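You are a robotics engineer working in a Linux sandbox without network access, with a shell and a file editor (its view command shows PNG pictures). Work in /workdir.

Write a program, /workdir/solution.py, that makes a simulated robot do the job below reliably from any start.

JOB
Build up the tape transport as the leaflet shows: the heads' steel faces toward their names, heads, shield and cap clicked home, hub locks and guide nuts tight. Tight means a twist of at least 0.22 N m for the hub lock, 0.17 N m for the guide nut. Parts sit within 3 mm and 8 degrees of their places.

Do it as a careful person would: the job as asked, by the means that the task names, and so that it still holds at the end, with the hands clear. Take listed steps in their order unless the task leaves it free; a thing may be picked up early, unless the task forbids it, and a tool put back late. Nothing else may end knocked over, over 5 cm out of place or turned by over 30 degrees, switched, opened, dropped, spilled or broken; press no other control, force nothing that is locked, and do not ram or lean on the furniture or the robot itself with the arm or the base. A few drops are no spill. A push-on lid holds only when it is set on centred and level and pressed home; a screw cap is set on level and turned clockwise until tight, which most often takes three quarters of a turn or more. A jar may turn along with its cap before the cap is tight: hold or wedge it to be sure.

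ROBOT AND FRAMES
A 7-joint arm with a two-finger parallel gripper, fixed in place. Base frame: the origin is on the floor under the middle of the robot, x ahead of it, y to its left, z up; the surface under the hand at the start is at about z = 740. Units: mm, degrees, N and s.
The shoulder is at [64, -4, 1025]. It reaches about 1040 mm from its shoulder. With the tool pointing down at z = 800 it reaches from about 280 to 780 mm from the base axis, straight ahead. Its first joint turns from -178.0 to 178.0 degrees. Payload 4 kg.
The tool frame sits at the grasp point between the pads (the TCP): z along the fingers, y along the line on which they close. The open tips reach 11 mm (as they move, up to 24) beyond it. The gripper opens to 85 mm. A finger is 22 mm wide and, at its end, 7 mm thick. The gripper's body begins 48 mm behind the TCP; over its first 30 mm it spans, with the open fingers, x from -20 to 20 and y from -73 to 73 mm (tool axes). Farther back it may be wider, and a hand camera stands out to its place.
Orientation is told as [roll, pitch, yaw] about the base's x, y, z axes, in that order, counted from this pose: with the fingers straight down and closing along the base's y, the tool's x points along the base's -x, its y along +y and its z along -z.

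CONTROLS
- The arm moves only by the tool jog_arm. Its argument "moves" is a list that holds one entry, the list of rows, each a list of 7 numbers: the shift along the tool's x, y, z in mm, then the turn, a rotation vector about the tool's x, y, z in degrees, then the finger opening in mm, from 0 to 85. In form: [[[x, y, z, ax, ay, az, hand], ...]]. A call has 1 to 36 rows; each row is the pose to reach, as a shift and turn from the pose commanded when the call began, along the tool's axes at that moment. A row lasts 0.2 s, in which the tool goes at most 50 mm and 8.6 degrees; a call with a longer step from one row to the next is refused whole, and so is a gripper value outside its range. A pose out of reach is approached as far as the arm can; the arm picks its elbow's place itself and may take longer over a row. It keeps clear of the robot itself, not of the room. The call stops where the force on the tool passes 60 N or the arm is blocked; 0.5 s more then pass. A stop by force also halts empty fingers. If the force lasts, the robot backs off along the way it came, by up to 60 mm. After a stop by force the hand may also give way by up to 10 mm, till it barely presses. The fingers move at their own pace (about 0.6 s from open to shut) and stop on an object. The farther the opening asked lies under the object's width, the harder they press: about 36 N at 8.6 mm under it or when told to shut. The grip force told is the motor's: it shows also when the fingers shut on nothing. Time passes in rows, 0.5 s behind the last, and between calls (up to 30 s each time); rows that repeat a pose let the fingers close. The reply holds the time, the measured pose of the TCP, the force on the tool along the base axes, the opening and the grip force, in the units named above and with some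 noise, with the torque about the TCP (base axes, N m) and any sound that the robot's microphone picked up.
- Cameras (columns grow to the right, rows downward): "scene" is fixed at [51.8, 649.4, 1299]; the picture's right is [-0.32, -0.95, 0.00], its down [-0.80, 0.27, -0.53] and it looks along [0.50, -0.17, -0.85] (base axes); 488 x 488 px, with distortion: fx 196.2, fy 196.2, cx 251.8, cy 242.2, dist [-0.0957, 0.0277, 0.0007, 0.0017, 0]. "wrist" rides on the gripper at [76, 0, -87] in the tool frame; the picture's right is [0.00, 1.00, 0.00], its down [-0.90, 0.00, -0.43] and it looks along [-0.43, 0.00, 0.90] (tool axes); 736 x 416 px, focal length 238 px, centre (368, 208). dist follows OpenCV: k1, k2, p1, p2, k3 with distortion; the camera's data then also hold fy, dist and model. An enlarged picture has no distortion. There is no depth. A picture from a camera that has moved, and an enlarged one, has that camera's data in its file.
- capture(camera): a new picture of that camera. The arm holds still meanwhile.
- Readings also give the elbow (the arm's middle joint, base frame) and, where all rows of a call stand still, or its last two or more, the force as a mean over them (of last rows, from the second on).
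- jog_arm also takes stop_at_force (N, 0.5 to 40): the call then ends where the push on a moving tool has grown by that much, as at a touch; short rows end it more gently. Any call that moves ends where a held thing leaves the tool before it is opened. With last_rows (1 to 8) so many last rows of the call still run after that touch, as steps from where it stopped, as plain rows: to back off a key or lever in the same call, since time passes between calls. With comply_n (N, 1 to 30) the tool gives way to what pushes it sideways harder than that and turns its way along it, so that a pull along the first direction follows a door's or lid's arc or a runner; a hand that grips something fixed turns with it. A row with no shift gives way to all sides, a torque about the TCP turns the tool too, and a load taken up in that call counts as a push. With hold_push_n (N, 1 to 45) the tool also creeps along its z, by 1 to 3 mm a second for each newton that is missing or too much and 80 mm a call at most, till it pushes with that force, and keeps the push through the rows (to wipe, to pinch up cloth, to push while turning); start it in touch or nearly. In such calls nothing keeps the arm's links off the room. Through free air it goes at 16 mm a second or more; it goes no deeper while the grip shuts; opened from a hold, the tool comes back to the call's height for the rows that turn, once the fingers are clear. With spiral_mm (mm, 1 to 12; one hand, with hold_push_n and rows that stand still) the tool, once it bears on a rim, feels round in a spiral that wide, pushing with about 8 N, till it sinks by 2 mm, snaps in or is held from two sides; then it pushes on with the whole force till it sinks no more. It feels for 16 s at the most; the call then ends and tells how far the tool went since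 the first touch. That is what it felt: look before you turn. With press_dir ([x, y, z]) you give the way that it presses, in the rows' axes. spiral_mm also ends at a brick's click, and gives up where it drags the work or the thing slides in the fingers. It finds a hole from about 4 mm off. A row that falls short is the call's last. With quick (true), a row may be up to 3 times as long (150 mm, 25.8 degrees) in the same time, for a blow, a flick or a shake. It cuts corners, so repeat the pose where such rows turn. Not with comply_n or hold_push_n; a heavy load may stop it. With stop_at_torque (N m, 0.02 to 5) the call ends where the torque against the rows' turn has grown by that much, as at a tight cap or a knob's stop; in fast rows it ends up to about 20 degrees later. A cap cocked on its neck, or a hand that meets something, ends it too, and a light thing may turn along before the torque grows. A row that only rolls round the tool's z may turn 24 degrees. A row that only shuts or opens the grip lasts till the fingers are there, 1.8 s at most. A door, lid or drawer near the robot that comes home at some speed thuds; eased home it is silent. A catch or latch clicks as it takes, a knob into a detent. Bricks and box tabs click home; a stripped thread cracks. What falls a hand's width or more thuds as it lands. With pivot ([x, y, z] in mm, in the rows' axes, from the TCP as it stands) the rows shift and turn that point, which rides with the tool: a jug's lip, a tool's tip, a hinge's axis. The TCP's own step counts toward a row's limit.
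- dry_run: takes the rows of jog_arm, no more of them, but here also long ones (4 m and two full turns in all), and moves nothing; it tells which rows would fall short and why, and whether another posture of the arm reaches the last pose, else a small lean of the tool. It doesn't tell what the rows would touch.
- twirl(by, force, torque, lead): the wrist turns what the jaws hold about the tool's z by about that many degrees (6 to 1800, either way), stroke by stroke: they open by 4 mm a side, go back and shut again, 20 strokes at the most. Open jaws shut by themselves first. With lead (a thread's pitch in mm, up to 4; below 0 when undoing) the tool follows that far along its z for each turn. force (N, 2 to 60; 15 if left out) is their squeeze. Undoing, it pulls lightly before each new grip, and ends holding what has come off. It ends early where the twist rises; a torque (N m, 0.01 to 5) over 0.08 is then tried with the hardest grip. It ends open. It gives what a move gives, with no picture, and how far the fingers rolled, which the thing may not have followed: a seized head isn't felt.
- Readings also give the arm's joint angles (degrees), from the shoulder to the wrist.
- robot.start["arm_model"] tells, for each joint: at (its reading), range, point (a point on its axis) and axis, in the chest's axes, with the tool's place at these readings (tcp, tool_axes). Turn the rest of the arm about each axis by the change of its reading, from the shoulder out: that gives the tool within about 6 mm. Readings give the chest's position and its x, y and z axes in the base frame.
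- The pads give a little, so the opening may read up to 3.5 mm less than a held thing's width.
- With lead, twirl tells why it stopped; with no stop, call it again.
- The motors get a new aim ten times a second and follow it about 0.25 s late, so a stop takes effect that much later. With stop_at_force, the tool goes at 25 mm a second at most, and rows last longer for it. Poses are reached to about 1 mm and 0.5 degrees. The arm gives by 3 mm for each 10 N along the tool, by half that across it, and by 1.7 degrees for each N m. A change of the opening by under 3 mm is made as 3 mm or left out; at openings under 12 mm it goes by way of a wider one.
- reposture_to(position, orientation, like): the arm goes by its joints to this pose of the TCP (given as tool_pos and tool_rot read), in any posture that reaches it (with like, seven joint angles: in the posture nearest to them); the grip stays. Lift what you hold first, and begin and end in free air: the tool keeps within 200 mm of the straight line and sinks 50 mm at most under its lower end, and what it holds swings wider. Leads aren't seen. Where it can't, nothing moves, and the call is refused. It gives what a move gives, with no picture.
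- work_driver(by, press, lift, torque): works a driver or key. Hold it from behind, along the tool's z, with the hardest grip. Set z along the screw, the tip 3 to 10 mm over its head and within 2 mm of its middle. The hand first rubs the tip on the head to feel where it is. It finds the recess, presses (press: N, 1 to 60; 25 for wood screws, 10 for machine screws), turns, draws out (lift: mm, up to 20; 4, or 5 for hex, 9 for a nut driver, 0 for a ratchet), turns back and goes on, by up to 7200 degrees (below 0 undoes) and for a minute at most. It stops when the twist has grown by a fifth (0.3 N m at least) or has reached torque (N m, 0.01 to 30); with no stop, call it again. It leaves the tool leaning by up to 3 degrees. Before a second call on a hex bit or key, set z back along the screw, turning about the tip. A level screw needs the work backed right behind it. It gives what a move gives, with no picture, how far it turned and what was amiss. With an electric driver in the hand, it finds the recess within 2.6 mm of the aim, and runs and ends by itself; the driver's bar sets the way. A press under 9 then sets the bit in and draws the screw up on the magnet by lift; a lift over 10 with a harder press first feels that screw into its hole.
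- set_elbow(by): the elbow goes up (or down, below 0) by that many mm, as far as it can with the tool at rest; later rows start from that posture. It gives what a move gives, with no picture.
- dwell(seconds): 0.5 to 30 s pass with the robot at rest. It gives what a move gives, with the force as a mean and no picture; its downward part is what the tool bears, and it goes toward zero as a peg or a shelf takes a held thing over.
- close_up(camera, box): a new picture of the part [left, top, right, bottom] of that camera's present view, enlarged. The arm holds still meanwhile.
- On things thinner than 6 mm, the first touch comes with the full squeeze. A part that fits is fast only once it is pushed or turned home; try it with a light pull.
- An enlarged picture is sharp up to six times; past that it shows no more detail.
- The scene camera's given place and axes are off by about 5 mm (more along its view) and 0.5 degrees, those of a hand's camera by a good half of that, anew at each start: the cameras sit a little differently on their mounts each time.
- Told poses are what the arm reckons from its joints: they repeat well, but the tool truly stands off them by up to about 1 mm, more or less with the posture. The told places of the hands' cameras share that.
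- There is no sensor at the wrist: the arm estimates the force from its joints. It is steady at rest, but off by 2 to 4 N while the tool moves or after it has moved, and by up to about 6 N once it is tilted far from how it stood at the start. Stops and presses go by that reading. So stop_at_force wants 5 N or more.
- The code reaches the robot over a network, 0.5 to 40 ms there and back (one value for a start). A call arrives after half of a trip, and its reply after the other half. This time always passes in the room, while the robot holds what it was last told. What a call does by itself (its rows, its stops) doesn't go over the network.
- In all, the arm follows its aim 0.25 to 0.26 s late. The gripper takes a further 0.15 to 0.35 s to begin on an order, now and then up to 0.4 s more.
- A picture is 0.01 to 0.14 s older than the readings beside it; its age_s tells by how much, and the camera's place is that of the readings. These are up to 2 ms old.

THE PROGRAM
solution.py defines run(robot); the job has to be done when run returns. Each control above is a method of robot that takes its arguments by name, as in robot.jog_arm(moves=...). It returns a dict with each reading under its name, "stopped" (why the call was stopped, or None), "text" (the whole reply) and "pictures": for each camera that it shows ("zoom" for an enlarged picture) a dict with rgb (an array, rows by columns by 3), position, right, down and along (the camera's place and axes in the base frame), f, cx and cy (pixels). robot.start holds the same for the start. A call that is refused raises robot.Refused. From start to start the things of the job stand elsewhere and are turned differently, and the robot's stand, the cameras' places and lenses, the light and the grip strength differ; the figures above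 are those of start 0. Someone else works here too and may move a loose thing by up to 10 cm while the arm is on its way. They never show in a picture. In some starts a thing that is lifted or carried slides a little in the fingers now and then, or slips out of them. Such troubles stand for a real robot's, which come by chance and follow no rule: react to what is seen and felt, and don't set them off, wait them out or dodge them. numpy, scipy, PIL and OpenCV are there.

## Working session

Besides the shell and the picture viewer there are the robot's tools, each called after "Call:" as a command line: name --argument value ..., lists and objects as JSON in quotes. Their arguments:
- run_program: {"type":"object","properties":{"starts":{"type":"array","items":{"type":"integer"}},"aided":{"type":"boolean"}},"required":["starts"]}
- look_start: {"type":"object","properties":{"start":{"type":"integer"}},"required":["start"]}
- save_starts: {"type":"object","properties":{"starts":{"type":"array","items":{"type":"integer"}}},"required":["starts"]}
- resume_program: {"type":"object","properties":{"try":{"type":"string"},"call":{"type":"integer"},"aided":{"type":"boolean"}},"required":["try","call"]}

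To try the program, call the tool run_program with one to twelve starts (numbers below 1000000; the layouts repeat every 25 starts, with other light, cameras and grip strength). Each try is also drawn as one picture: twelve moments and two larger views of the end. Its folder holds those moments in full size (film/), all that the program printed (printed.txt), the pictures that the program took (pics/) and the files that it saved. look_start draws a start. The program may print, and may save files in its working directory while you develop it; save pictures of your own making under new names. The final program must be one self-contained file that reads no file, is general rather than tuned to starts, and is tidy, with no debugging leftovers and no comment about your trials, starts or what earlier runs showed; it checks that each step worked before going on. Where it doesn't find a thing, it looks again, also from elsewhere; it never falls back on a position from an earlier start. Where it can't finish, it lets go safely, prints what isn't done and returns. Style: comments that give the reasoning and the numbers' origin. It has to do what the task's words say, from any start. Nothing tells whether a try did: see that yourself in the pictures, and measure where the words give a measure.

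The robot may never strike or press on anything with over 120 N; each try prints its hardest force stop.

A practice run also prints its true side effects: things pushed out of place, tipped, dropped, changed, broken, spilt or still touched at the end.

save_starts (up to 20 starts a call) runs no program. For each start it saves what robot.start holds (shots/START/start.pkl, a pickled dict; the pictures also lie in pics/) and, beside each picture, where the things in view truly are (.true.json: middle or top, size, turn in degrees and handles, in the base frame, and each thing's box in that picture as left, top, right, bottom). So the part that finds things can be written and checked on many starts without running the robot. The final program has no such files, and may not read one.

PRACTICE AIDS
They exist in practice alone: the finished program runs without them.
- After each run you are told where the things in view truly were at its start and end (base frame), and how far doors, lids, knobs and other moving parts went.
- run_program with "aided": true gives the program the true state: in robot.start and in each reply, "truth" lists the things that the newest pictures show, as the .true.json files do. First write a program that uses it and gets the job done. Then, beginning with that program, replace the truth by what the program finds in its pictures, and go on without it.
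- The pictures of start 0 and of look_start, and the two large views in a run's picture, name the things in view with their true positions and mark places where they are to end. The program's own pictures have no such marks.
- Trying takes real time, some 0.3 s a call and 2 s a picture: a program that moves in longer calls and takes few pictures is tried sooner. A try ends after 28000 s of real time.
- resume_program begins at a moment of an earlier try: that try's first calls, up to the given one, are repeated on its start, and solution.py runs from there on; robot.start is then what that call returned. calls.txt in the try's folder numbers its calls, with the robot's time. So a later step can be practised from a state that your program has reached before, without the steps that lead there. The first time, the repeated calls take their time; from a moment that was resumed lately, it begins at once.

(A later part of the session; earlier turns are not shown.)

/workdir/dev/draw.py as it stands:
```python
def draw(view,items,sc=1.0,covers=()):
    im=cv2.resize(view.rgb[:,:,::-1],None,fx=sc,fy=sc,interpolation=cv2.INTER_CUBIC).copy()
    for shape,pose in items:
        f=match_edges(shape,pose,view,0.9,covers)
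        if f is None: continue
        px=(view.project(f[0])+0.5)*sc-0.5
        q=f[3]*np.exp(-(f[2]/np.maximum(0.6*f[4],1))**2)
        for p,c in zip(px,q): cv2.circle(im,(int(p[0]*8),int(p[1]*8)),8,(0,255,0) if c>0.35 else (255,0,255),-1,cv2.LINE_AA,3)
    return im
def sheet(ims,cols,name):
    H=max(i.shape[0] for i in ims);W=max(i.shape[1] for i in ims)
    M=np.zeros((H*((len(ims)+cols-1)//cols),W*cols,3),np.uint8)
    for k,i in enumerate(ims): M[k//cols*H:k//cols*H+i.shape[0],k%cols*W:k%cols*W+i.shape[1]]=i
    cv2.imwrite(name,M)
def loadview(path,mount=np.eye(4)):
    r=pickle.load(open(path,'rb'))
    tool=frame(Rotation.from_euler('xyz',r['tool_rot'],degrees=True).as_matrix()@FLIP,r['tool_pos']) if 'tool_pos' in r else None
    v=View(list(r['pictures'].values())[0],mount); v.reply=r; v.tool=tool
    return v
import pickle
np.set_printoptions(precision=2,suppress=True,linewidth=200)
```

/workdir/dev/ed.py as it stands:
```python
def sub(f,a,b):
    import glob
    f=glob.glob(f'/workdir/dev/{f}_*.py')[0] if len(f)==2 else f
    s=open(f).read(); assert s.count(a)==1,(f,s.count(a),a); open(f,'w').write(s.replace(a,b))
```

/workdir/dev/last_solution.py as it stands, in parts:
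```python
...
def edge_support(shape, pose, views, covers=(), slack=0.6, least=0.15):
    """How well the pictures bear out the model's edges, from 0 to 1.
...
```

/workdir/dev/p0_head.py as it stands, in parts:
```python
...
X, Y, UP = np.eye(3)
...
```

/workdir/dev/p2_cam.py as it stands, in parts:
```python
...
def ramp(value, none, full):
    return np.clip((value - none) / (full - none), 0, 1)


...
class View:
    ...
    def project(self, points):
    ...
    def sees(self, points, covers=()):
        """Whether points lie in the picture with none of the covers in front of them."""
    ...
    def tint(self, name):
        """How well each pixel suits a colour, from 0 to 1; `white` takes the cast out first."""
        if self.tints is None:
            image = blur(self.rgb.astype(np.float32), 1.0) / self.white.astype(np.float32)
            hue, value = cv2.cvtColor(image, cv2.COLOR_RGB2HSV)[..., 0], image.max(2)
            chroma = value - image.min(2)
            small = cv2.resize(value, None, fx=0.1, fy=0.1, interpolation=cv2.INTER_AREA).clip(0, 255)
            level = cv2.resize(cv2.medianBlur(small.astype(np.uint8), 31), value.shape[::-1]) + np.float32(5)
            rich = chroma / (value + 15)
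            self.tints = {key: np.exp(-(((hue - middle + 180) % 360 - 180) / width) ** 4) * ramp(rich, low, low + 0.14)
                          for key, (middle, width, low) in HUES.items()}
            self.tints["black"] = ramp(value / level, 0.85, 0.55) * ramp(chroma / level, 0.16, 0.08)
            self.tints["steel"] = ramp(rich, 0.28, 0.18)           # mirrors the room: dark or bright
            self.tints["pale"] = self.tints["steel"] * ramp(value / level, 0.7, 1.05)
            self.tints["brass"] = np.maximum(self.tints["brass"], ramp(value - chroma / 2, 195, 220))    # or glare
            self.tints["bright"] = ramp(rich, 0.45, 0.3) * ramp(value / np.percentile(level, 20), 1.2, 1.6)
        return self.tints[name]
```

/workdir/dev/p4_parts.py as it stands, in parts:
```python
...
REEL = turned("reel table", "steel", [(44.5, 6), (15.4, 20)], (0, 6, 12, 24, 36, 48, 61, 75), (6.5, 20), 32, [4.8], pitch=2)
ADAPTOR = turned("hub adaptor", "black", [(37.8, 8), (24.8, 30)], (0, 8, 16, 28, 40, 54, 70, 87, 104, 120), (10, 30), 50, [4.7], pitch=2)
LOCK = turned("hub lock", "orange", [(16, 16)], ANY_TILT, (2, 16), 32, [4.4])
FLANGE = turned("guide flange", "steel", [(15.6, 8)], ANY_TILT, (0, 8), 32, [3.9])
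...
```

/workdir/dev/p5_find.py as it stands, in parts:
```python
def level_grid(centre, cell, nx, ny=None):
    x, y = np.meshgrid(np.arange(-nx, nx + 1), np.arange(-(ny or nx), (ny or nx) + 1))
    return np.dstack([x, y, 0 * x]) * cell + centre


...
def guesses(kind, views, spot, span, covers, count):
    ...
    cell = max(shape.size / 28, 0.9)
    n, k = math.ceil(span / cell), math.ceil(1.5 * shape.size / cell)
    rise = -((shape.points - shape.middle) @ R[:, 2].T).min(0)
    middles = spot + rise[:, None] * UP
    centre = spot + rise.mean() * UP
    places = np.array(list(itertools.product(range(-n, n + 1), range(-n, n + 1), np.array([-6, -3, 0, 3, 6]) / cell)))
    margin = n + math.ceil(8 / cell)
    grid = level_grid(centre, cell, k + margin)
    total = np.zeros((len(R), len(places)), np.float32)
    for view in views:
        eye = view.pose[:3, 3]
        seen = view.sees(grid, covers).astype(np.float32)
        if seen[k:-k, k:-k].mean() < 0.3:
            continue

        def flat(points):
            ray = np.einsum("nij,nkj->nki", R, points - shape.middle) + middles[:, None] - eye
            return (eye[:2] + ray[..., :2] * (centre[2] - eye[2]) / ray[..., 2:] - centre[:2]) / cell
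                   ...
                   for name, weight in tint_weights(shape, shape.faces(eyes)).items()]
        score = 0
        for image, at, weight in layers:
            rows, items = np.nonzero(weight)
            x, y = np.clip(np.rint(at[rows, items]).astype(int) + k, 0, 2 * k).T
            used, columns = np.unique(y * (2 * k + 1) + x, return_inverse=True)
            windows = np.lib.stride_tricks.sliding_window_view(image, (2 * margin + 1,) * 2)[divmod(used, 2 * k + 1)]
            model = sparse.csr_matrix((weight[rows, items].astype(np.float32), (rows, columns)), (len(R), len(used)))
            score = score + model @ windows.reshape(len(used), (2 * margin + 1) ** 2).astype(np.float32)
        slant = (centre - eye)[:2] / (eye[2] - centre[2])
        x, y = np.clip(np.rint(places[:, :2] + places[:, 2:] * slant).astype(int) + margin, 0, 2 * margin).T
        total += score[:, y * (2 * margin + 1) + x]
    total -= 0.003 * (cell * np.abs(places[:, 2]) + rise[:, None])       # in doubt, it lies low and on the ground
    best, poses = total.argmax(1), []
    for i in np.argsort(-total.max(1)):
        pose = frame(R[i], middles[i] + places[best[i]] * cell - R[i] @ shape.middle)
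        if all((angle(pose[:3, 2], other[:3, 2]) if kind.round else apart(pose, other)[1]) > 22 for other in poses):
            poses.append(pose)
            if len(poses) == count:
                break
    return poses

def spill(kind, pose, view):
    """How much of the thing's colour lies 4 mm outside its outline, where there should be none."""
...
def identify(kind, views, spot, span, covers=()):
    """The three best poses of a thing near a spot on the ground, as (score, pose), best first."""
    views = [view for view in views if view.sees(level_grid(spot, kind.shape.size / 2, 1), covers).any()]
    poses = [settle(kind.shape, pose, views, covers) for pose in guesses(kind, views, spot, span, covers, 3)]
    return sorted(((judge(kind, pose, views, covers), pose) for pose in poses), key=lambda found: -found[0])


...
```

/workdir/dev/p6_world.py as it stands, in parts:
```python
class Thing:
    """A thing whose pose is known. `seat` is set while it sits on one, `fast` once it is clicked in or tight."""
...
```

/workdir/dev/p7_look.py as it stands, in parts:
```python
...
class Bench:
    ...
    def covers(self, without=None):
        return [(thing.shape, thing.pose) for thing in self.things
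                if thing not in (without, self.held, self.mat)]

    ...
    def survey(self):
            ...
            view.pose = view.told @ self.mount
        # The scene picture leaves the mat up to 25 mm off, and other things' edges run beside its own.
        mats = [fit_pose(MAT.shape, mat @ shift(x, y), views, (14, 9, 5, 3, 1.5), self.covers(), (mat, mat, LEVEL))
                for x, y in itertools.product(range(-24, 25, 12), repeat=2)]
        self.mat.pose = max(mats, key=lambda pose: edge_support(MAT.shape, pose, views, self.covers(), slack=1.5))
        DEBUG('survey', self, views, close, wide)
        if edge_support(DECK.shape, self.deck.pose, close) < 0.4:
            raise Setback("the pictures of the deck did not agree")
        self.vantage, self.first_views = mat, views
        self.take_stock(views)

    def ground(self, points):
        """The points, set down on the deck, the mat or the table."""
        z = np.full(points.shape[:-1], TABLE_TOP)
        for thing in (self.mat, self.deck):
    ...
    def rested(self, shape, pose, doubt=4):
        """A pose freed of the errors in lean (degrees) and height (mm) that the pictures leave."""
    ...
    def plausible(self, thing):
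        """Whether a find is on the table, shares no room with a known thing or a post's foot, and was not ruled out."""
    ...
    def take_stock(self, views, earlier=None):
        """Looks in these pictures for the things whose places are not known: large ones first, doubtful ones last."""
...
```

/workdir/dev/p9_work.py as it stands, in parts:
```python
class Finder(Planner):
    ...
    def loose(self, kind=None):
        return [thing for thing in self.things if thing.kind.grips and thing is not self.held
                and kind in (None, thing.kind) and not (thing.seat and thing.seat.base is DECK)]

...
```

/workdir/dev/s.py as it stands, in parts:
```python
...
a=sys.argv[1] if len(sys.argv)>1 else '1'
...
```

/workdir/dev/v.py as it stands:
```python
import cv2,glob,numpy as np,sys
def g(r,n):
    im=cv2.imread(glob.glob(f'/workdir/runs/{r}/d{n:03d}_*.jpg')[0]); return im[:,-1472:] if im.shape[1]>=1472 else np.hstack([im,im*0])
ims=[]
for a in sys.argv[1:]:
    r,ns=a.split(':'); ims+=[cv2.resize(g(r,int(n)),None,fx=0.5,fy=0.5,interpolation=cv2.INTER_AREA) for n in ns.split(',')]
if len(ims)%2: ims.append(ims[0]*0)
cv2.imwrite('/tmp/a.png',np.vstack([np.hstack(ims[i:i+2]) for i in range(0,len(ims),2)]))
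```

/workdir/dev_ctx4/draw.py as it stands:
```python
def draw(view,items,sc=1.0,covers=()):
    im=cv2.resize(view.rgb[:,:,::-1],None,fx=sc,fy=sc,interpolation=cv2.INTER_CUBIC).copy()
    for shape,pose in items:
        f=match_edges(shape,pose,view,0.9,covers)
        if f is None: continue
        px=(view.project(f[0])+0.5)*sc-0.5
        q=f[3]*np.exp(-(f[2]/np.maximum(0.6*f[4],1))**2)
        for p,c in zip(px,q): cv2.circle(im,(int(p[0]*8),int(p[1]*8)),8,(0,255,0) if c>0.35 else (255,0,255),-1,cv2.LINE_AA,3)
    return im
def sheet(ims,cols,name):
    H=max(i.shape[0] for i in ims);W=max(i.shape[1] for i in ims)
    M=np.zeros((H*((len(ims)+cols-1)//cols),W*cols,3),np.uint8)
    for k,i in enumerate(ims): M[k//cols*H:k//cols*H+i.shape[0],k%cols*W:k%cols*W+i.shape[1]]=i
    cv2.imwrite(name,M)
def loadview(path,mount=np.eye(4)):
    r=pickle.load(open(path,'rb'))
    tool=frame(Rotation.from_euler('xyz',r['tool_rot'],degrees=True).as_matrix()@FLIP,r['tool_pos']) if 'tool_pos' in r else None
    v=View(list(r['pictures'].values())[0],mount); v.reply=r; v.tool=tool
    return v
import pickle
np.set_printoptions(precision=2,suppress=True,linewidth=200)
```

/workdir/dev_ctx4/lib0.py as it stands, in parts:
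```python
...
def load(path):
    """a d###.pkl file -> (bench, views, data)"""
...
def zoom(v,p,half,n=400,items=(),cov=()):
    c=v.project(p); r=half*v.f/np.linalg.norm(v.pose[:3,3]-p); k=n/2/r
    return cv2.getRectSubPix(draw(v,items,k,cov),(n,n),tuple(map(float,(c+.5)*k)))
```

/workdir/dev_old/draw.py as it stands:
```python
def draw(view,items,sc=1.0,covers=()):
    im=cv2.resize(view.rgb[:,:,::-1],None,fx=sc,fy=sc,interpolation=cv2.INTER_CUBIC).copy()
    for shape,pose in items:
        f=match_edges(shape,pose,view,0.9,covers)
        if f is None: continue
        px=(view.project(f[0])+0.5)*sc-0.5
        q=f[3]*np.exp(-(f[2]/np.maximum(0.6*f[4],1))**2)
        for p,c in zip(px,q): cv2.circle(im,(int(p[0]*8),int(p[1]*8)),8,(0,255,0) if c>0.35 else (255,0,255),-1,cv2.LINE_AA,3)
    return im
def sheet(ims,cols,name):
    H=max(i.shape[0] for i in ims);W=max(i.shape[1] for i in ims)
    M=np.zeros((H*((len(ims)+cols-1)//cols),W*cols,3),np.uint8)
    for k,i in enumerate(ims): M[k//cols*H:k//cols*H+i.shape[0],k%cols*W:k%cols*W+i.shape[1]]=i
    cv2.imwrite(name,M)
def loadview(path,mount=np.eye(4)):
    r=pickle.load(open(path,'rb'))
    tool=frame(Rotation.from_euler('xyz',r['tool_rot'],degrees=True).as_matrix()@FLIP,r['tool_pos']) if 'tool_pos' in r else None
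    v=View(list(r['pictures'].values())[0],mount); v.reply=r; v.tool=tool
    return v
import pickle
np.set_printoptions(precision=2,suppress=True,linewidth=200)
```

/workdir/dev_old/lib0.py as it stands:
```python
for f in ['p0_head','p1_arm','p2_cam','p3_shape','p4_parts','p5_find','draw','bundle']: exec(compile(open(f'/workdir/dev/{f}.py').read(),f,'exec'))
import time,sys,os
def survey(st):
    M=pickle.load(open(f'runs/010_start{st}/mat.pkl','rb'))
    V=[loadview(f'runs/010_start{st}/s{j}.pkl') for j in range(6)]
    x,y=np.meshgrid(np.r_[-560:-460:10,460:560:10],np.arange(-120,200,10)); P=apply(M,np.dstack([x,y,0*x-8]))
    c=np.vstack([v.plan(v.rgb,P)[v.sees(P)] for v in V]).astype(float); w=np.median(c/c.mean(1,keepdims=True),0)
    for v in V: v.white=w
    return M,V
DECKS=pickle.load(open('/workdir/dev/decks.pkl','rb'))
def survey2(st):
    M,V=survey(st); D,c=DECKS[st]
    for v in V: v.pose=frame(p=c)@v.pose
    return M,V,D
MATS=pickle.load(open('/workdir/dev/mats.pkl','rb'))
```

```bash
cd /workdir; cat runs/04[6-9]_*/printed.txt runs/05*/printed.txt | grep "^Setback" | sed 's/the \(reel table\|hub adaptor\|hub lock\|erase head\|record head\|play head\|shield\|guide flange\|guide sleeve\|guide nut\|pinch roller\|cap\) /the X /' | sort | uniq -c | sort -rn; grep -h "^deck" runs/04[5-9]_*/log.txt runs/05*/log.txt | sed 's/.*\] \([0-9.]*\) t=.*/\1/' | sort -n | tr '\n' ' '; echo; python3 dev/s.py 053_start54 | sed -n '/guifla/,$p' | cut -c1-190 | head -80
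```

```text
    183 Setback: the X slipped out
    135 Setback: the X is not where it was
     54 Setback: the X is not on its seat
     38 Setback: something lies on the chosen spot
     24 Setback: the X did not go home
     18 Setback: no way was found to take the record head
     16 Setback: no way was found to take the cap
     15 Setback: no way was found to take the shield
     11 Setback: no way was found to take the erase head
     11 Setback: no record head was found
      5 Setback: the X is out of the fingers' reach
      4 Setback: no hub lock was found
      4 Setback: no hub adaptor was found
      3 Setback: the X has moved
      2 Setback: the X had to be pushed free
      2 Setback: the X did not lie right between the fingers
      1 Setback: the pictures of the deck did not agree
      1 Setback: the fingers met something
      1 Setback: no reel table was found
0.31 0.64 0.64 0.64 0.65 0.66 0.66 0.66 0.66 0.66 0.66 0.66 0.67 0.67 0.68 0.68 0.68 0.68 0.68 0.68 0.69 0.69 0.69 0.69 0.69 0.69 0.69 0.70 0.70 0.70 0.70 0.70 0.70 0.70 0.70 0.71 0.71 0.71 0.72 0.72 
103 guifla i0.76 h.79 p0.0 v.80 ok
108 guifla i0.74 up0.95 L12/7
    TESTDROP guide flange 6 12 [566.48 201.01 888.37]
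   SETBACK the guide flange slipped out t=1907 call=630 F=[-0.3 0. -1. ] w=23.6 the held thing left the tool [567.3 201. 874.5]
   v.13(0.1,-0.7,26.8)
   SETBACK the guide flange is not on its seat t=1918 call=636 F=[ 0.3 -0.5 -1.7] w=85.1 [542.6 197.7 877.3]
111 guifla i0.77 MV21 L10/0
    TESTDROP guide flange 5 13 [566.65 196.18 899.69]
   SETBACK the guide flange slipped out t=1952 call=649 F=[-0.1 -1.3 -1.8] w=23.2 the held thing left the tool [566. 198.9 903.9]
   v.18(1.1,0.8,32.9)
   SETBACK the guide flange is not on its seat t=1962 call=655 F=[-0.1 -0.6 -1.4] w=85.1 [543.7 197.7 877.3]
114 guifla i0.79 MV23 L8/0
    TESTDROP guide flange 4 12 [567.72 196.06 899.04]
   SETBACK the guide flange slipped out t=1994 call=668 F=[-0.4 0.1 -1.8] w=22.8 the held thing left the tool [566.1 198.8 904. ]
   v.19(-0.0,-1.0,26.9)
   SETBACK the guide flange is not on its seat t=2004 call=674 F=[ 0.6 0.7 -1.9] w=84.7 [543.1 197.8 877.2]
117 guifla i0.76 MV25
    TESTDROP guide flange 1 11 [575. 189.19 874.59]
   SETBACK the guide flange slipped out t=2033 call=687 F=[-0.7 -0.9 -0.7] w=23.6 the held thing left the tool [573.6 192.4 874. ]
    search; lacking {} d119_search
120 guifla i0.72 L8/8
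    TESTDROP guide flange 4 20 [761.23 64.07 878.2 ] heard: thud
   SETBACK the guide flange slipped out t=2090 call=704 F=[ 0.1 -1.4 -0.9] w=22.8 the held thing left the tool [747.6 82.2 878.4]
    search; lacking {} d122_search
123 guifla i0.73/0.43 L8/8 h.77 p3.0 p1.2 v.84(0.7,-0.1,2.5). PUSHED4.4F v.82(0.2,-0.2,2.2). PUSHED4.2F v.85(0.2,0.2,2.3). PUSHED4.3F
   SETBACK the guide flange did not go home t=2220 call=768 F=[ 0.3 0.1 -1.7] w=11.8 [564.9 198.7 902. ]
133 guifla i0.74/0.44 L5/8 h.82 p2.3 p1.1 v.81(0.9,-0.2,2.6). PUSHED4.2F v.80(0.3,-0.4,2.5). PUSHED4.5F v.81(0.3,-0.4,1.8). PUSHED4.0F
   SETBACK the guide flange did not go home t=2339 call=825 F=[-0.7 0.2 -0.9] w=11.8 [566.1 199.8 902.2]
143 guifla i0.71/0.46 L9/0 h.84 p2.2 p1.3 v.76(0.8,-0.0,2.3). PUSHED4.4F v.82(-0.1,-0.1,2.0). PUSHED4.3F v.83(0.3,-0.2,1.9). PUSHED4.1F
   SETBACK the guide flange did not go home t=2454 call=881 F=[ 0.3 -0.2 -1.7] w=11.8 [565. 199.6 901.9]
153 guifla i0.73/0.49 L4/8 h.84 loc0.62(1.0,-0.1) p2.0 p0.9 v.78(1.1,-0.1,2.1). PUSHED4.1F v.82(0.2,-0.3,2.1). PUSHED4.2F v.84(0.2,0.0,2.6). PUSHED4.2F
   SETBACK the guide flange did not go home t=2571 call=939 F=[ 0. 0.7 -0.2] w=12.5 [565.2 199.8 902.8]
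163 guifla i0.73/0.45 L9/0 h.87 p1.9 p1.3 v.79(0.6,-0.1,2.5). PUSHED4.1F v.86(0.2,0.0,2.0). PUSHED4.2F v.81(0.2,-0.4,1.8). PUSHED4.5F
   SETBACK the guide flange did not go home t=2688 call=997 F=[ 1.1 0.8 -0.7] w=12.2 [565.3 199.5 902.3]
173 guifla i0.73/0.52 L9/0 h.83 p1.5 p0.4 v.80(0.7,-0.1,2.1). PUSHED4.1F v.85(0.5,0.1,1.7). PUSHED4.2F v.84(0.3,-0.1,1.8). PUSHED4.3F
   SETBACK the guide flange did not go home t=2803 call=1053 F=[-0.6 0.2 -1.6] w=11.8 [565.3 199.5 902.3]
183 guifla i0.73/0.49 L4/8 h.83(0.5,1.5) p2.2 p0.9 v.80(1.0,-0.1,2.0) loc0.60(1.0,0.1). PUSHED4.3F v.83(0.0,-0.1,1.4) ok
190 guisle i0.84
    TESTDROP guide sleeve 3 12 [282.1 503.67 876.89] heard: thud
   SETBACK the guide sleeve slipped out t=2909 call=1103 F=[-0.9 1. -1.4] w=11.8 the held thing left the tool [307.9 474.1 878.3]
    search; lacking {} d192_search
193 guisle i0.89 h.86 p0.0 v.83 ok
198 guisle i0.82 h.82 p3.8 p3.4 v.84(0.7,-0.4,2.6). PUSHED4.0F v.85(0.3,-0.3,2.6). PUSHED3.9F v.85(-0.0,0.1,3.3). PUSHED4.0F
   SETBACK the guide sleeve did not go home t=3080 call=1184 F=[-0.7 -0.7 -1.6] w=12.2 [565.1 200.5 908.9]
208 guisle i0.74 L5/0 l.40/.77 h.81 p3.6 p3.3 v.84(0.4,-0.2,2.6). PUSHED3.7F v.83(0.4,-0.2,2.7). PUSHED3.7F v.84(0.3,-0.2,2.4). PUSHED3.7F
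   SETBACK the guide sleeve did not go home t=3197 call=1240 F=[-0.8 0.3 -0.2] w=12.2 [565.7 199.5 908.9]
218 guisle i0.74 L5/0 l.38/.72 h.85(-0.4,1.6) p3.3 p2.8 v.85(-0.3,-0.5,2.9). PUSHED3.3F v.84(-0.4,-0.3,2.9). PUSHED3.4F v.83(-0.4,-0.1,3.0). PUSHED3.5F
   SETBACK the guide sleeve did not go home t=3314 call=1295 F=[-1.6 0.3 -0.5] w=12.2 [565.3 199.9 909.1]
228 guisle i0.66 l.51/.71 h.82 p3.3 p2.8 v.84(0.1,-0.1,2.6). PUSHED0.2F ok
234 guifla i0.79 h.75 p6.0 p-1.2 v.81 ok
239 guifla i0.40/0.24 MV24 up0.94
240 guifla i0.45 MV26 up0.93
241 guifla i0.48 MV26
    nudge guide flange c=inf tips [-29.66 0. -1.41] stroke [43. 0. 0.]
   SETBACK the guide flange is out of the fingers' reach t=3472 call=1370 F=[-2.1 -0.4 -0.1] w=84.7 [606.2 192.6 874. ]
242 guifla i0.59
    nudge guide flange c=inf tips [-29.6 0. -1.07] stroke [43. 0. 0.]
   SETBACK the guide flange is out of the fingers' reach t=3488 call=1375 F=[ 0.2 0.1 -1.3] w=84.7 [539.5 195.4 870.2]
243 guifla i0.60/0.43
    nudge guide flange c=inf tips [-29.69 0. -1.5 ] stroke [43. 0. 0.]
   SETBACK the guide flange is out of the fingers' reach t=3502 call=1380 F=[-1.5 -1. 0.5] w=84.7 [589.5 210.3 869.4]
244 guifla i0.61/0.44
    nudge guide flange c=inf tips [-29.72 0. -1.59] stroke [43. 0. 0.]
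   SETBACK the guide flange is out of the fingers' reach t=3515 call=1385 F=[-0.2 -0.7 -0.8] w=84.7 [538.5 196.2 869.5]
245 guifla i0.58/0.45
    nudge guide flange c=inf tips [-29.77 0. -1.85] stroke [43. 0. 0.]
   SETBACK the guide flange is out of the fingers' reach t=3528 call=1390 F=[-1.5 -0.3 0.9] w=84.7 [588.9 210.2 869.1]
```

```bash
cd /workdir; cat > /tmp/t9.py <<'EOF'
exec(open('/workdir/dev/lib0.py').read())
ims=[]
for f,k,p in (('053_start54/d119',FLANGE,(575,189,792)),('053_start56/d007',REEL,(448,432,795)),('053_start62/d0',LOCK,(516,9,793)),('053_start51/d0',ADAPTOR,(715,346,755))):
    fs=sorted(glob.glob(f'/workdir/runs/{f}*_search.pkl')); print([x[-15:] for x in fs])
    b,V,D=load(fs[0] if f[-1]!='0' else fs[-1]); p=np.array(p,float)
    print([(t.middle,round(t.score,2)) for t in b.things if t.kind is k])
    V=[v for v in V if v.sees(p[None])[0]]
    ims.append(np.vstack([zoom(v,p,70,300,[(t.shape,t.pose) for t in b.loose(k)]) for v in (V*2)[:2]]))
cv2.imwrite('/tmp/a.png',np.hstack(ims))
EOF
python3 /tmp/t9.py; python3 dev/s.py 053_start62 | sed -n '/hubloc/,$p' | cut -c1-150 | head -30;  python3 dev/s.py 053_start51 | sed -n '/TESTDROP/,$p' | cut -c1-150 | head -20
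```

```text
['d119_search.pkl']
[(array([252.16, 471.85, 752.21]), np.float64(0.79)), (array([355.45, 409.44, 796.1 ]), np.float64(0.76)), (array([819.47, -14.06, 744.2 ]), np.float64(0.77)), (array([582.94, 182.08, 793.26]), np.float64(0.59))]
['d007_search.pkl']
[(array([742.17, 155.98, 758.2 ]), np.float64(0.78)), (array([619.55, 488.99, 779.4 ]), np.float64(0.37))]
['d004_search.pkl', 'd030_search.pkl', 'd031_search.pkl', 'd032_search.pkl', 'd035_search.pkl', 'd040_search.pkl', 'd041_search.pkl', 'd042_search.pkl', 'd043_search.pkl', 'd044_search.pkl', 'd045_search.pkl', 'd046_search.pkl', 'd047_search.pkl', 'd048_search.pkl', 'd049_search.pkl', 'd050_search.pkl', 'd051_search.pkl', 'd052_search.pkl', 'd053_search.pkl', 'd054_search.pkl', 'd055_search.pkl', 'd056_search.pkl', 'd057_search.pkl', 'd058_search.pkl', 'd059_search.pkl', 'd060_search.pkl', 'd061_search.pkl', 'd062_search.pkl', 'd063_search.pkl', 'd064_search.pkl', 'd065_search.pkl', 'd066_search.pkl', 'd067_search.pkl', 'd068_search.pkl', 'd069_search.pkl', 'd070_search.pkl', 'd071_search.pkl', 'd072_search.pkl', 'd073_search.pkl', 'd074_search.pkl', 'd075_search.pkl', 'd076_search.pkl', 'd077_search.pkl', 'd078_search.pkl', 'd079_search.pkl', 'd080_search.pkl', 'd081_search.pkl', 'd082_search.pkl', 'd083_search.pkl', 'd084_search.pkl']
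[(array([627.38,  14.23, 832.15]), np.float64(0.74))]
025 hubloc i0.74 L0/1 h.78(0.1,1.6) p4.1 p4.1 v.83(0.6,0.1,3.1) ok
    search; lacking {'hub lock': 1} d030_search
    search; lacking {'hub lock': 1} d031_search
    search; lacking {} d032_search
033 hubloc i0.75 L0/1
    TESTDROP hub lock 4 12 [440.7 -29.87 900.99] heard: thud
   SETBACK the hub lock slipped out t=531 call=212 F=[-0.4 0.5 -1.2] w=23.5 the held thing left the tool [431.8 9.5 906.1]
    search; lacking {} d035_search
036 hubloc i0.84 L0/1
    TESTDROP hub lock 5 9 [428.64 19.53 877.93]
   SETBACK the hub lock slipped out t=578 call=229 F=[ 1. 0.1 -0.9] w=23.2 the held thing left the tool [429.5 19.7 878.1]
   v.10
   SETBACK the hub lock is not on its seat t=589 call=235 F=[ 1.6 -1. -2.5] w=85.1 [406.8 13. 915.9]
039 hubloc i0.06/0.06 MV15 up0.76
   SETBACK the hub lock is not where it was t=603 call=242 F=[ 0.1 0. -1.8] w=85.1 [431.5 22.6 918.3]
    search; lacking {'hub lock': 1} d040_search
    search; lacking {'hub lock': 1} d041_search
    search; lacking {'hub lock': 1} d042_search
    search; lacking {'hub lock': 1} d043_search
    search; lacking {'hub lock': 1} d044_search
    search; lacking {'hub lock': 1} d045_search
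    search; lacking {'hub lock': 1} d046_search
    search; lacking {'hub lock': 1} d047_search
    search; lacking {'hub lock': 1} d048_search
    search; lacking {'hub lock': 1} d049_search
    search; lacking {'hub lock': 1} d050_search
    search; lacking {'hub lock': 1} d051_search
   SETBACK no hub lock was found t=838 call=308 F=[ 1. -1.1 -0.9] w=85.1 [ 483.9 -349. 917.7]
    search; lacking {'hub lock': 1} d052_search
    search; lacking {'hub lock': 1} d053_search
    TESTDROP hub adaptor 4 16 [597.83 338.6 903.72] heard: thud
   SETBACK the hub adaptor slipped out t=232 call=90 F=[ 0.1 1.6 -0.5] w=41.5 the held thing left the tool [598.3 299. 907.2]
    search; lacking {'hub adaptor': 1} d014_search
015 hubada i0.62 l.53/.65
    TESTDROP hub adaptor 10 18 [583.51 89.04 913.3 ] heard: thud
   SETBACK the hub adaptor slipped out t=280 call=109 F=[-1.4 0.1 0.9] w=41.2 the held thing left the tool [563.4 128. 915.7]
    search; lacking {} d017_search
018 hubada i0.64 h.83 p0.3 v.80 ok
023 hubada i0.10/0.10 MV27 up-0.49
   SETBACK the hub adaptor is not where it was t=382 call=140 F=[ 0.1 0. -0.1] w=84.9 [446.4 92.5 925.9]
    search; lacking {'hub adaptor': 1} d024_search
    search; lacking {'hub adaptor': 1} d025_search
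    search; lacking {'hub adaptor': 1} d026_search
    search; lacking {'hub adaptor': 1} d027_search
   gone(guisle)
    search; lacking {'hub adaptor': 1} d028_search
    search; lacking {'hub adaptor': 1} d029_search
    search; lacking {'hub adaptor': 1} d030_search
   gone(plahea)
    search; lacking {'hub adaptor': 1} d031_searchTraceback (most recent call last):
  File "/tmp/t9.py", line 8, in <module>
    ims.append(np.vstack([zoom(v,p,70,300,[(t.shape,t.pose) for t in b.loose(k)]) for v in (V*2)[:2]]))
               ~~~~~~~~~^^^^^^^^^^^^^^^^^^^^^^^^^^^^^^^^^^^^^^^^^^^^^^^^^^^^^^^^^^^^^^^^^^^^^^^^^^^^^^
    return _nx.concatenate(arrs, 0, dtype=dtype, casting=casting)
           ~~~~~~~~~~~~~~~^^^^^^^^^^^^^^^^^^^^^^^^^^^^^^^^^^^^^^^
ValueError: need at least one array to concatenate
```

View /tmp/a.png

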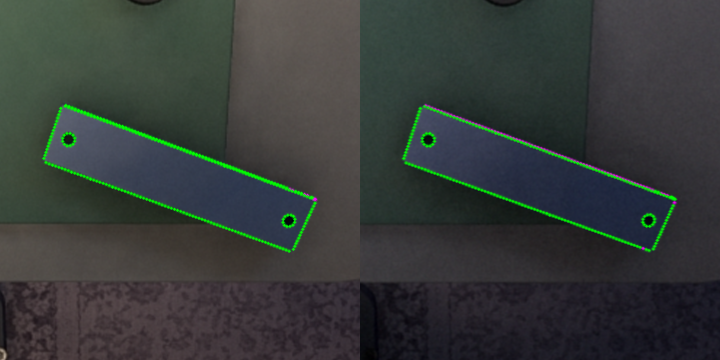

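```bash
cd /workdir; cat > /tmp/t9.py <<'EOF'
exec(open('/workdir/dev/lib0.py').read())
ims=[]
for f,k,p in (('053_start54/d119',FLANGE,(575,189,792)),('053_start56/d007',REEL,(448,432,795)),('053_start62/d040',LOCK,(516,9,793)),('053_start62/d041',LOCK,(516,9,793)),('053_start51/d024',ADAPTOR,(715,346,755))):
    b,V,D=load(f'/workdir/runs/{f}_search.pkl'); p=np.array(p,float)
    print(f,len(V),[(t.middle,round(t.score,2)) for t in b.things if t.kind is k])
    V=[v for v in V if v.sees(p[None])[0]] or V
    ims.append(np.vstack([zoom(v,p,70,300,[(t.shape,t.pose) for t in b.loose(k)]) for v in (V*2)[:2]]))
cv2.imwrite('/tmp/a.png',np.hstack(ims))
EOF
python3 /tmp/t9.py
```

```text
053_start54/d119 2 [(array([252.16, 471.85, 752.21]), np.float64(0.79)), (array([355.45, 409.44, 796.1 ]), np.float64(0.76)), (array([819.47, -14.06, 744.2 ]), np.float64(0.77)), (array([582.94, 182.08, 793.26]), np.float64(0.59))]
053_start56/d007 2 [(array([742.17, 155.98, 758.2 ]), np.float64(0.78)), (array([619.55, 488.99, 779.4 ]), np.float64(0.37))]
053_start62/d040 2 [(array([627.38,  14.23, 832.15]), np.float64(0.74))]
053_start62/d041 6 [(array([627.38,  14.23, 832.15]), np.float64(0.74))]
053_start51/d024 6 [(array([556.96, 139.74, 812.28]), np.float64(0.64))]
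```

View /tmp/a.png

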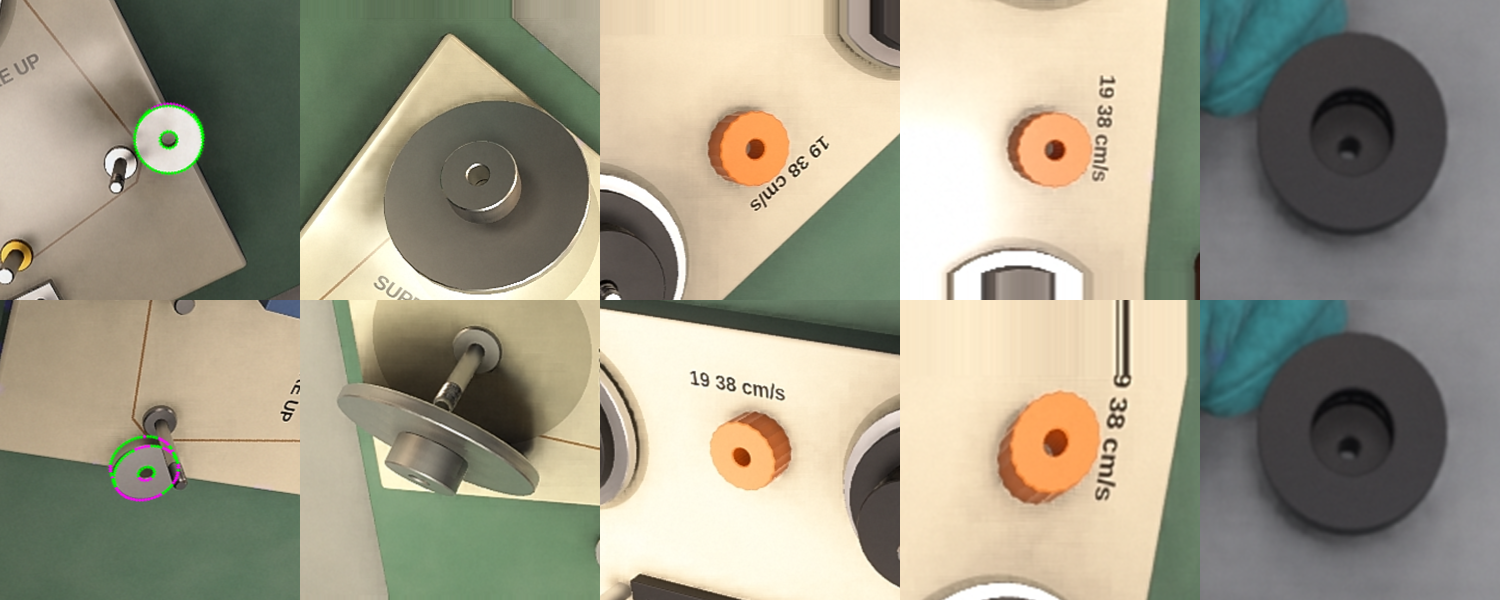

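```bash
cd /workdir; cat > /tmp/t10.py <<'EOF'
exec(open('/workdir/dev/lib0.py').read())
def DEBUG(tag,*a):
    if tag=='cand': print(' ',a[0].name,type(a[2]).__name__,a[2].trust,a[3],a[1] and (round(a[1].score,2),a[1].middle,a[1].pose[2,:3]))
b0,V0,_=load('/workdir/runs/053_start62/d001_survey.pkl')
for n in (40,41):
    b,V,D=load(f'/workdir/runs/053_start62/d0{n}_search.pkl'); b.dropped.add(LOCK); p=np.array([516,9,793.])
    print(b.white)
    b.take_stock(V,V0[:6] if n==41 else None)
    for v in V:
        if v.sees(p[None])[0]:
            q=v.project(p+(0,8,8)).astype(int); print(v.rgb[q[1],q[0]],v.tint('orange')[q[1],q[0]],v.rgb[q[1]+40,q[0]+40],v.tint('orange')[q[1]+40,q[0]+40])
    for s,T in identify(LOCK,V,b.ground(p),12,b.covers()):
        t=Thing(LOCK,b.rested(LOCK.shape,T),s); print(round(s,2),t.middle,T[2,:3],b.plausible(t),edge_support(LOCK.shape,T,V,b.covers(),slack=.7),[round(spill(LOCK,T,v),2) for v in V])
EOF
python3 /tmp/t10.py
```

```text
[1.07 0.99 0.93]
  hub lock Chart 0.8 [516.72   7.74 792.7 ] (0.0, array([504.12,  -4.86, 793.61]), array([0., 0., 1.]))
  hub lock Chart 0.8 [506.72  21.74 826.92] (0.0, array([494.12,   9.14, 793.84]), array([0., 0., 1.]))
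  hub lock Chart 0.8 [490.73  -8.27 827.35] (np.float64(0.12), array([504.74,   1.86, 810.26]), array([0.48, 0.43, 0.76]))
[253 159  85] 0.83256656 [237 216 182] 0.0
[255 197 131] 0.029161474 [255 251 228] 0.0
0.64 [515.69   9.82 793.31] [-0.03  0.01  1.  ] True 0.8341360636764588 [np.float32(0.0), np.float32(0.0)]
0.29 [517.     9.41 798.64] [ 0.31 -0.23  0.92] True 0.3813564424737564 [np.float32(0.0), np.float32(0.0)]
0.23 [516.    10.32 798.09] [0.24 0.23 0.94] True 0.29749441160717915 [np.float32(0.0), np.float32(0.0)]
[1.07 0.99 0.93]
  hub lock ChangeChart 1.4 [514.72   9.74 798.74] (0.0, array([502.12,  -2.86, 793.66]), array([0., 0., 1.]))
  hub lock ChangeChart 1.4 [ 628.85 -290.21  762.01] (np.float64(0.16), array([ 632.07, -277.81,  765.58]), array([-0.97,  0.  ,  0.22]))
  hub lock ChangeChart 1.4 [540.73  -6.25 798.13] (0.0, array([528.13, -18.85, 793.04]), array([0., 0., 1.]))
  hub lock ChangeChart 1.4 [540.72  25.75 798.09] (0.0, array([528.12,  13.15, 793.  ]), array([0., 0., 1.]))
  hub lock ChangeChart 1.4 [492.71  31.73 799.25] (np.float64(0.15), array([505.97,  18.95, 819.44]), array([-0.27, -0.  ,  0.96]))
  hub lock ChangeChart 1.4 [492.73 -12.27 799.31] (0.0, array([480.13, -24.87, 794.23]), array([0., 0., 1.]))
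[255 181 127] 0.26743177 [242 221 191] 0.0
[255 167  93] 0.7785254 [239 219 184] 0.0
[254 228 168] 0.0 [255 255 240] 0.0
0.49 [515.92   9.54 793.31] [-0. -0.  1.] True 0.7129683377202176 [np.float32(0.0), np.float32(0.0), np.float32(0.0), np.float32(0.0), np.float32(0.04), np.float32(0.0)]
0.27 [516.33   8.56 798.13] [ 0.13 -0.33  0.94] True 0.3805553452179047 [np.float32(0.0), np.float32(0.0), np.float32(0.0), np.float32(0.0), np.float32(0.03), np.float32(0.0)]
0.27 [515.96   9.32 797.62] [0.   0.32 0.95] True 0.37435456022486086 [np.float32(0.0), np.float32(0.0), np.float32(0.0), np.float32(0.0), np.float32(0.04), np.float32(0.0)]
```

```bash
cd /workdir; cat > /tmp/e.py <<'EOF'
exec(open('dev/ed.py').read())
sub('p5',"view.sees(level_grid(spot, kind.shape.size / 2, 1), covers).any()]","view.sees(level_grid(spot + 4 * UP, kind.shape.size / 2, 1), covers).any()]")
sub('p5',"""    total = np.zeros((len(R), len(places)), np.float32)
""","""    # In doubt, a thing lies low and on the ground.
    total = np.add.outer(np.float32(-0.003 * rise), np.float32(-0.003 * cell * np.abs(places[:, 2])))
""")
sub('p5',"""    total -= 0.003 * (cell * np.abs(places[:, 2]) + rise[:, None])       # in doubt, it lies low and on the ground
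""","")
sub('p5',"""            score = score + model @ windows.reshape(len(used), (2 * margin + 1) ** 2).astype(np.float32)
""","""            score += model @ windows.reshape(len(used), (2 * margin + 1) ** 2)
""")
sub('p5',"""        total += score[:, y * (2 * margin + 1) + x]
""","""        for sums, scores in zip(total, score):
            sums += scores[y * (2 * margin + 1) + x]
""")
sub('p2',"""            self.tints["bright"] = ramp(rich, 0.45, 0.3) * ramp(value / np.percentile(level, 20), 1.2, 1.6)
        return self.tints[name]
""","""            self.tints["bright"] = ramp(rich, 0.45, 0.3) * ramp(value / np.percentile(level, 20), 1.2, 1.6)
            self.tints = {key: np.uint8(255 * tint) for key, tint in self.tints.items()}
        return self.tints[name] / np.float32(255)
""")
sub('p7',"""        self.vantage, self.first_views = mat, views
        self.take_stock(views)
""","""        self.take_stock(views)
        self.vantage, self.first_views = mat, views
        for view in views:
            view.cached = view.tints = None
""")
EOF
python3 /tmp/e.py; python3 /tmp/t8.py; python3 /tmp/t10.py | head -5; python3 dev/v.py 053_start54:245
```

```text
bare 12
loaded 82
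load: before 0 after 10 peak 10 rss 95 max 95 t 0.1
mat: before 10 after 10 peak 15 rss 99 max 103 t 1.3
deck: before 10 after 73 peak 165 rss 187 max 256 t 4.7
stock: before 73 after 73 peak 208 rss 188 max 331 t 41.5
load: before 2 after 6 peak 6 rss 185 max 331 t 0.0
rank: before 6 after 27 peak 162 rss 217 max 331 t 7.3
rank: before 27 after 32 peak 189 rss 217 max 331 t 33.1
relief: before 32 after 54 peak 76 rss 217 max 331 t 0.0
plan: before 32 after 35 peak 76 rss 217 max 331 t 8.1
shield: before 35 after 35 peak 102 rss 218 max 331 t 0.5
reel table: before 35 after 35 peak 84 rss 218 max 331 t 0.2
hub adaptor: before 35 after 35 peak 96 rss 218 max 331 t 0.3
pinch roller: before 35 after 35 peak 88 rss 218 max 331 t 0.2
hub lock: before 35 after 35 peak 79 rss 218 max 331 t 0.2
guide nut: before 35 after 35 peak 65 rss 218 max 331 t 0.1
guide sleeve: before 35 after 35 peak 62 rss 218 max 331 t 0.1
guide flange: before 35 after 35 peak 74 rss 218 max 331 t 0.1
cap: before 35 after 35 peak 67 rss 218 max 331 t 0.2
record head: before 35 after 35 peak 184 rss 218 max 331 t 1.6
play head: before 35 after 35 peak 187 rss 253 max 331 t 1.4
erase head: before 35 after 35 peak 184 rss 218 max 331 t 1.4
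[1.07 0.99 0.93]
  hub lock Chart 0.8 [516.72   7.74 792.7 ] (np.float64(0.51), array([515.69,   9.82, 793.31]), array([-0.,  0.,  1.]))
  hub lock Chart 0.8 [506.72  21.74 826.92] (np.float64(0.51), array([515.69,   9.82, 793.31]), array([ 0., -0.,  1.]))
  hub lock Chart 0.8 [490.73  -8.27 827.35] (np.float64(0.12), array([504.74,   1.86, 810.26]), array([0.48, 0.43, 0.76]))
[253 159  85] 0.83137256 [237 216 182] 0.0
```

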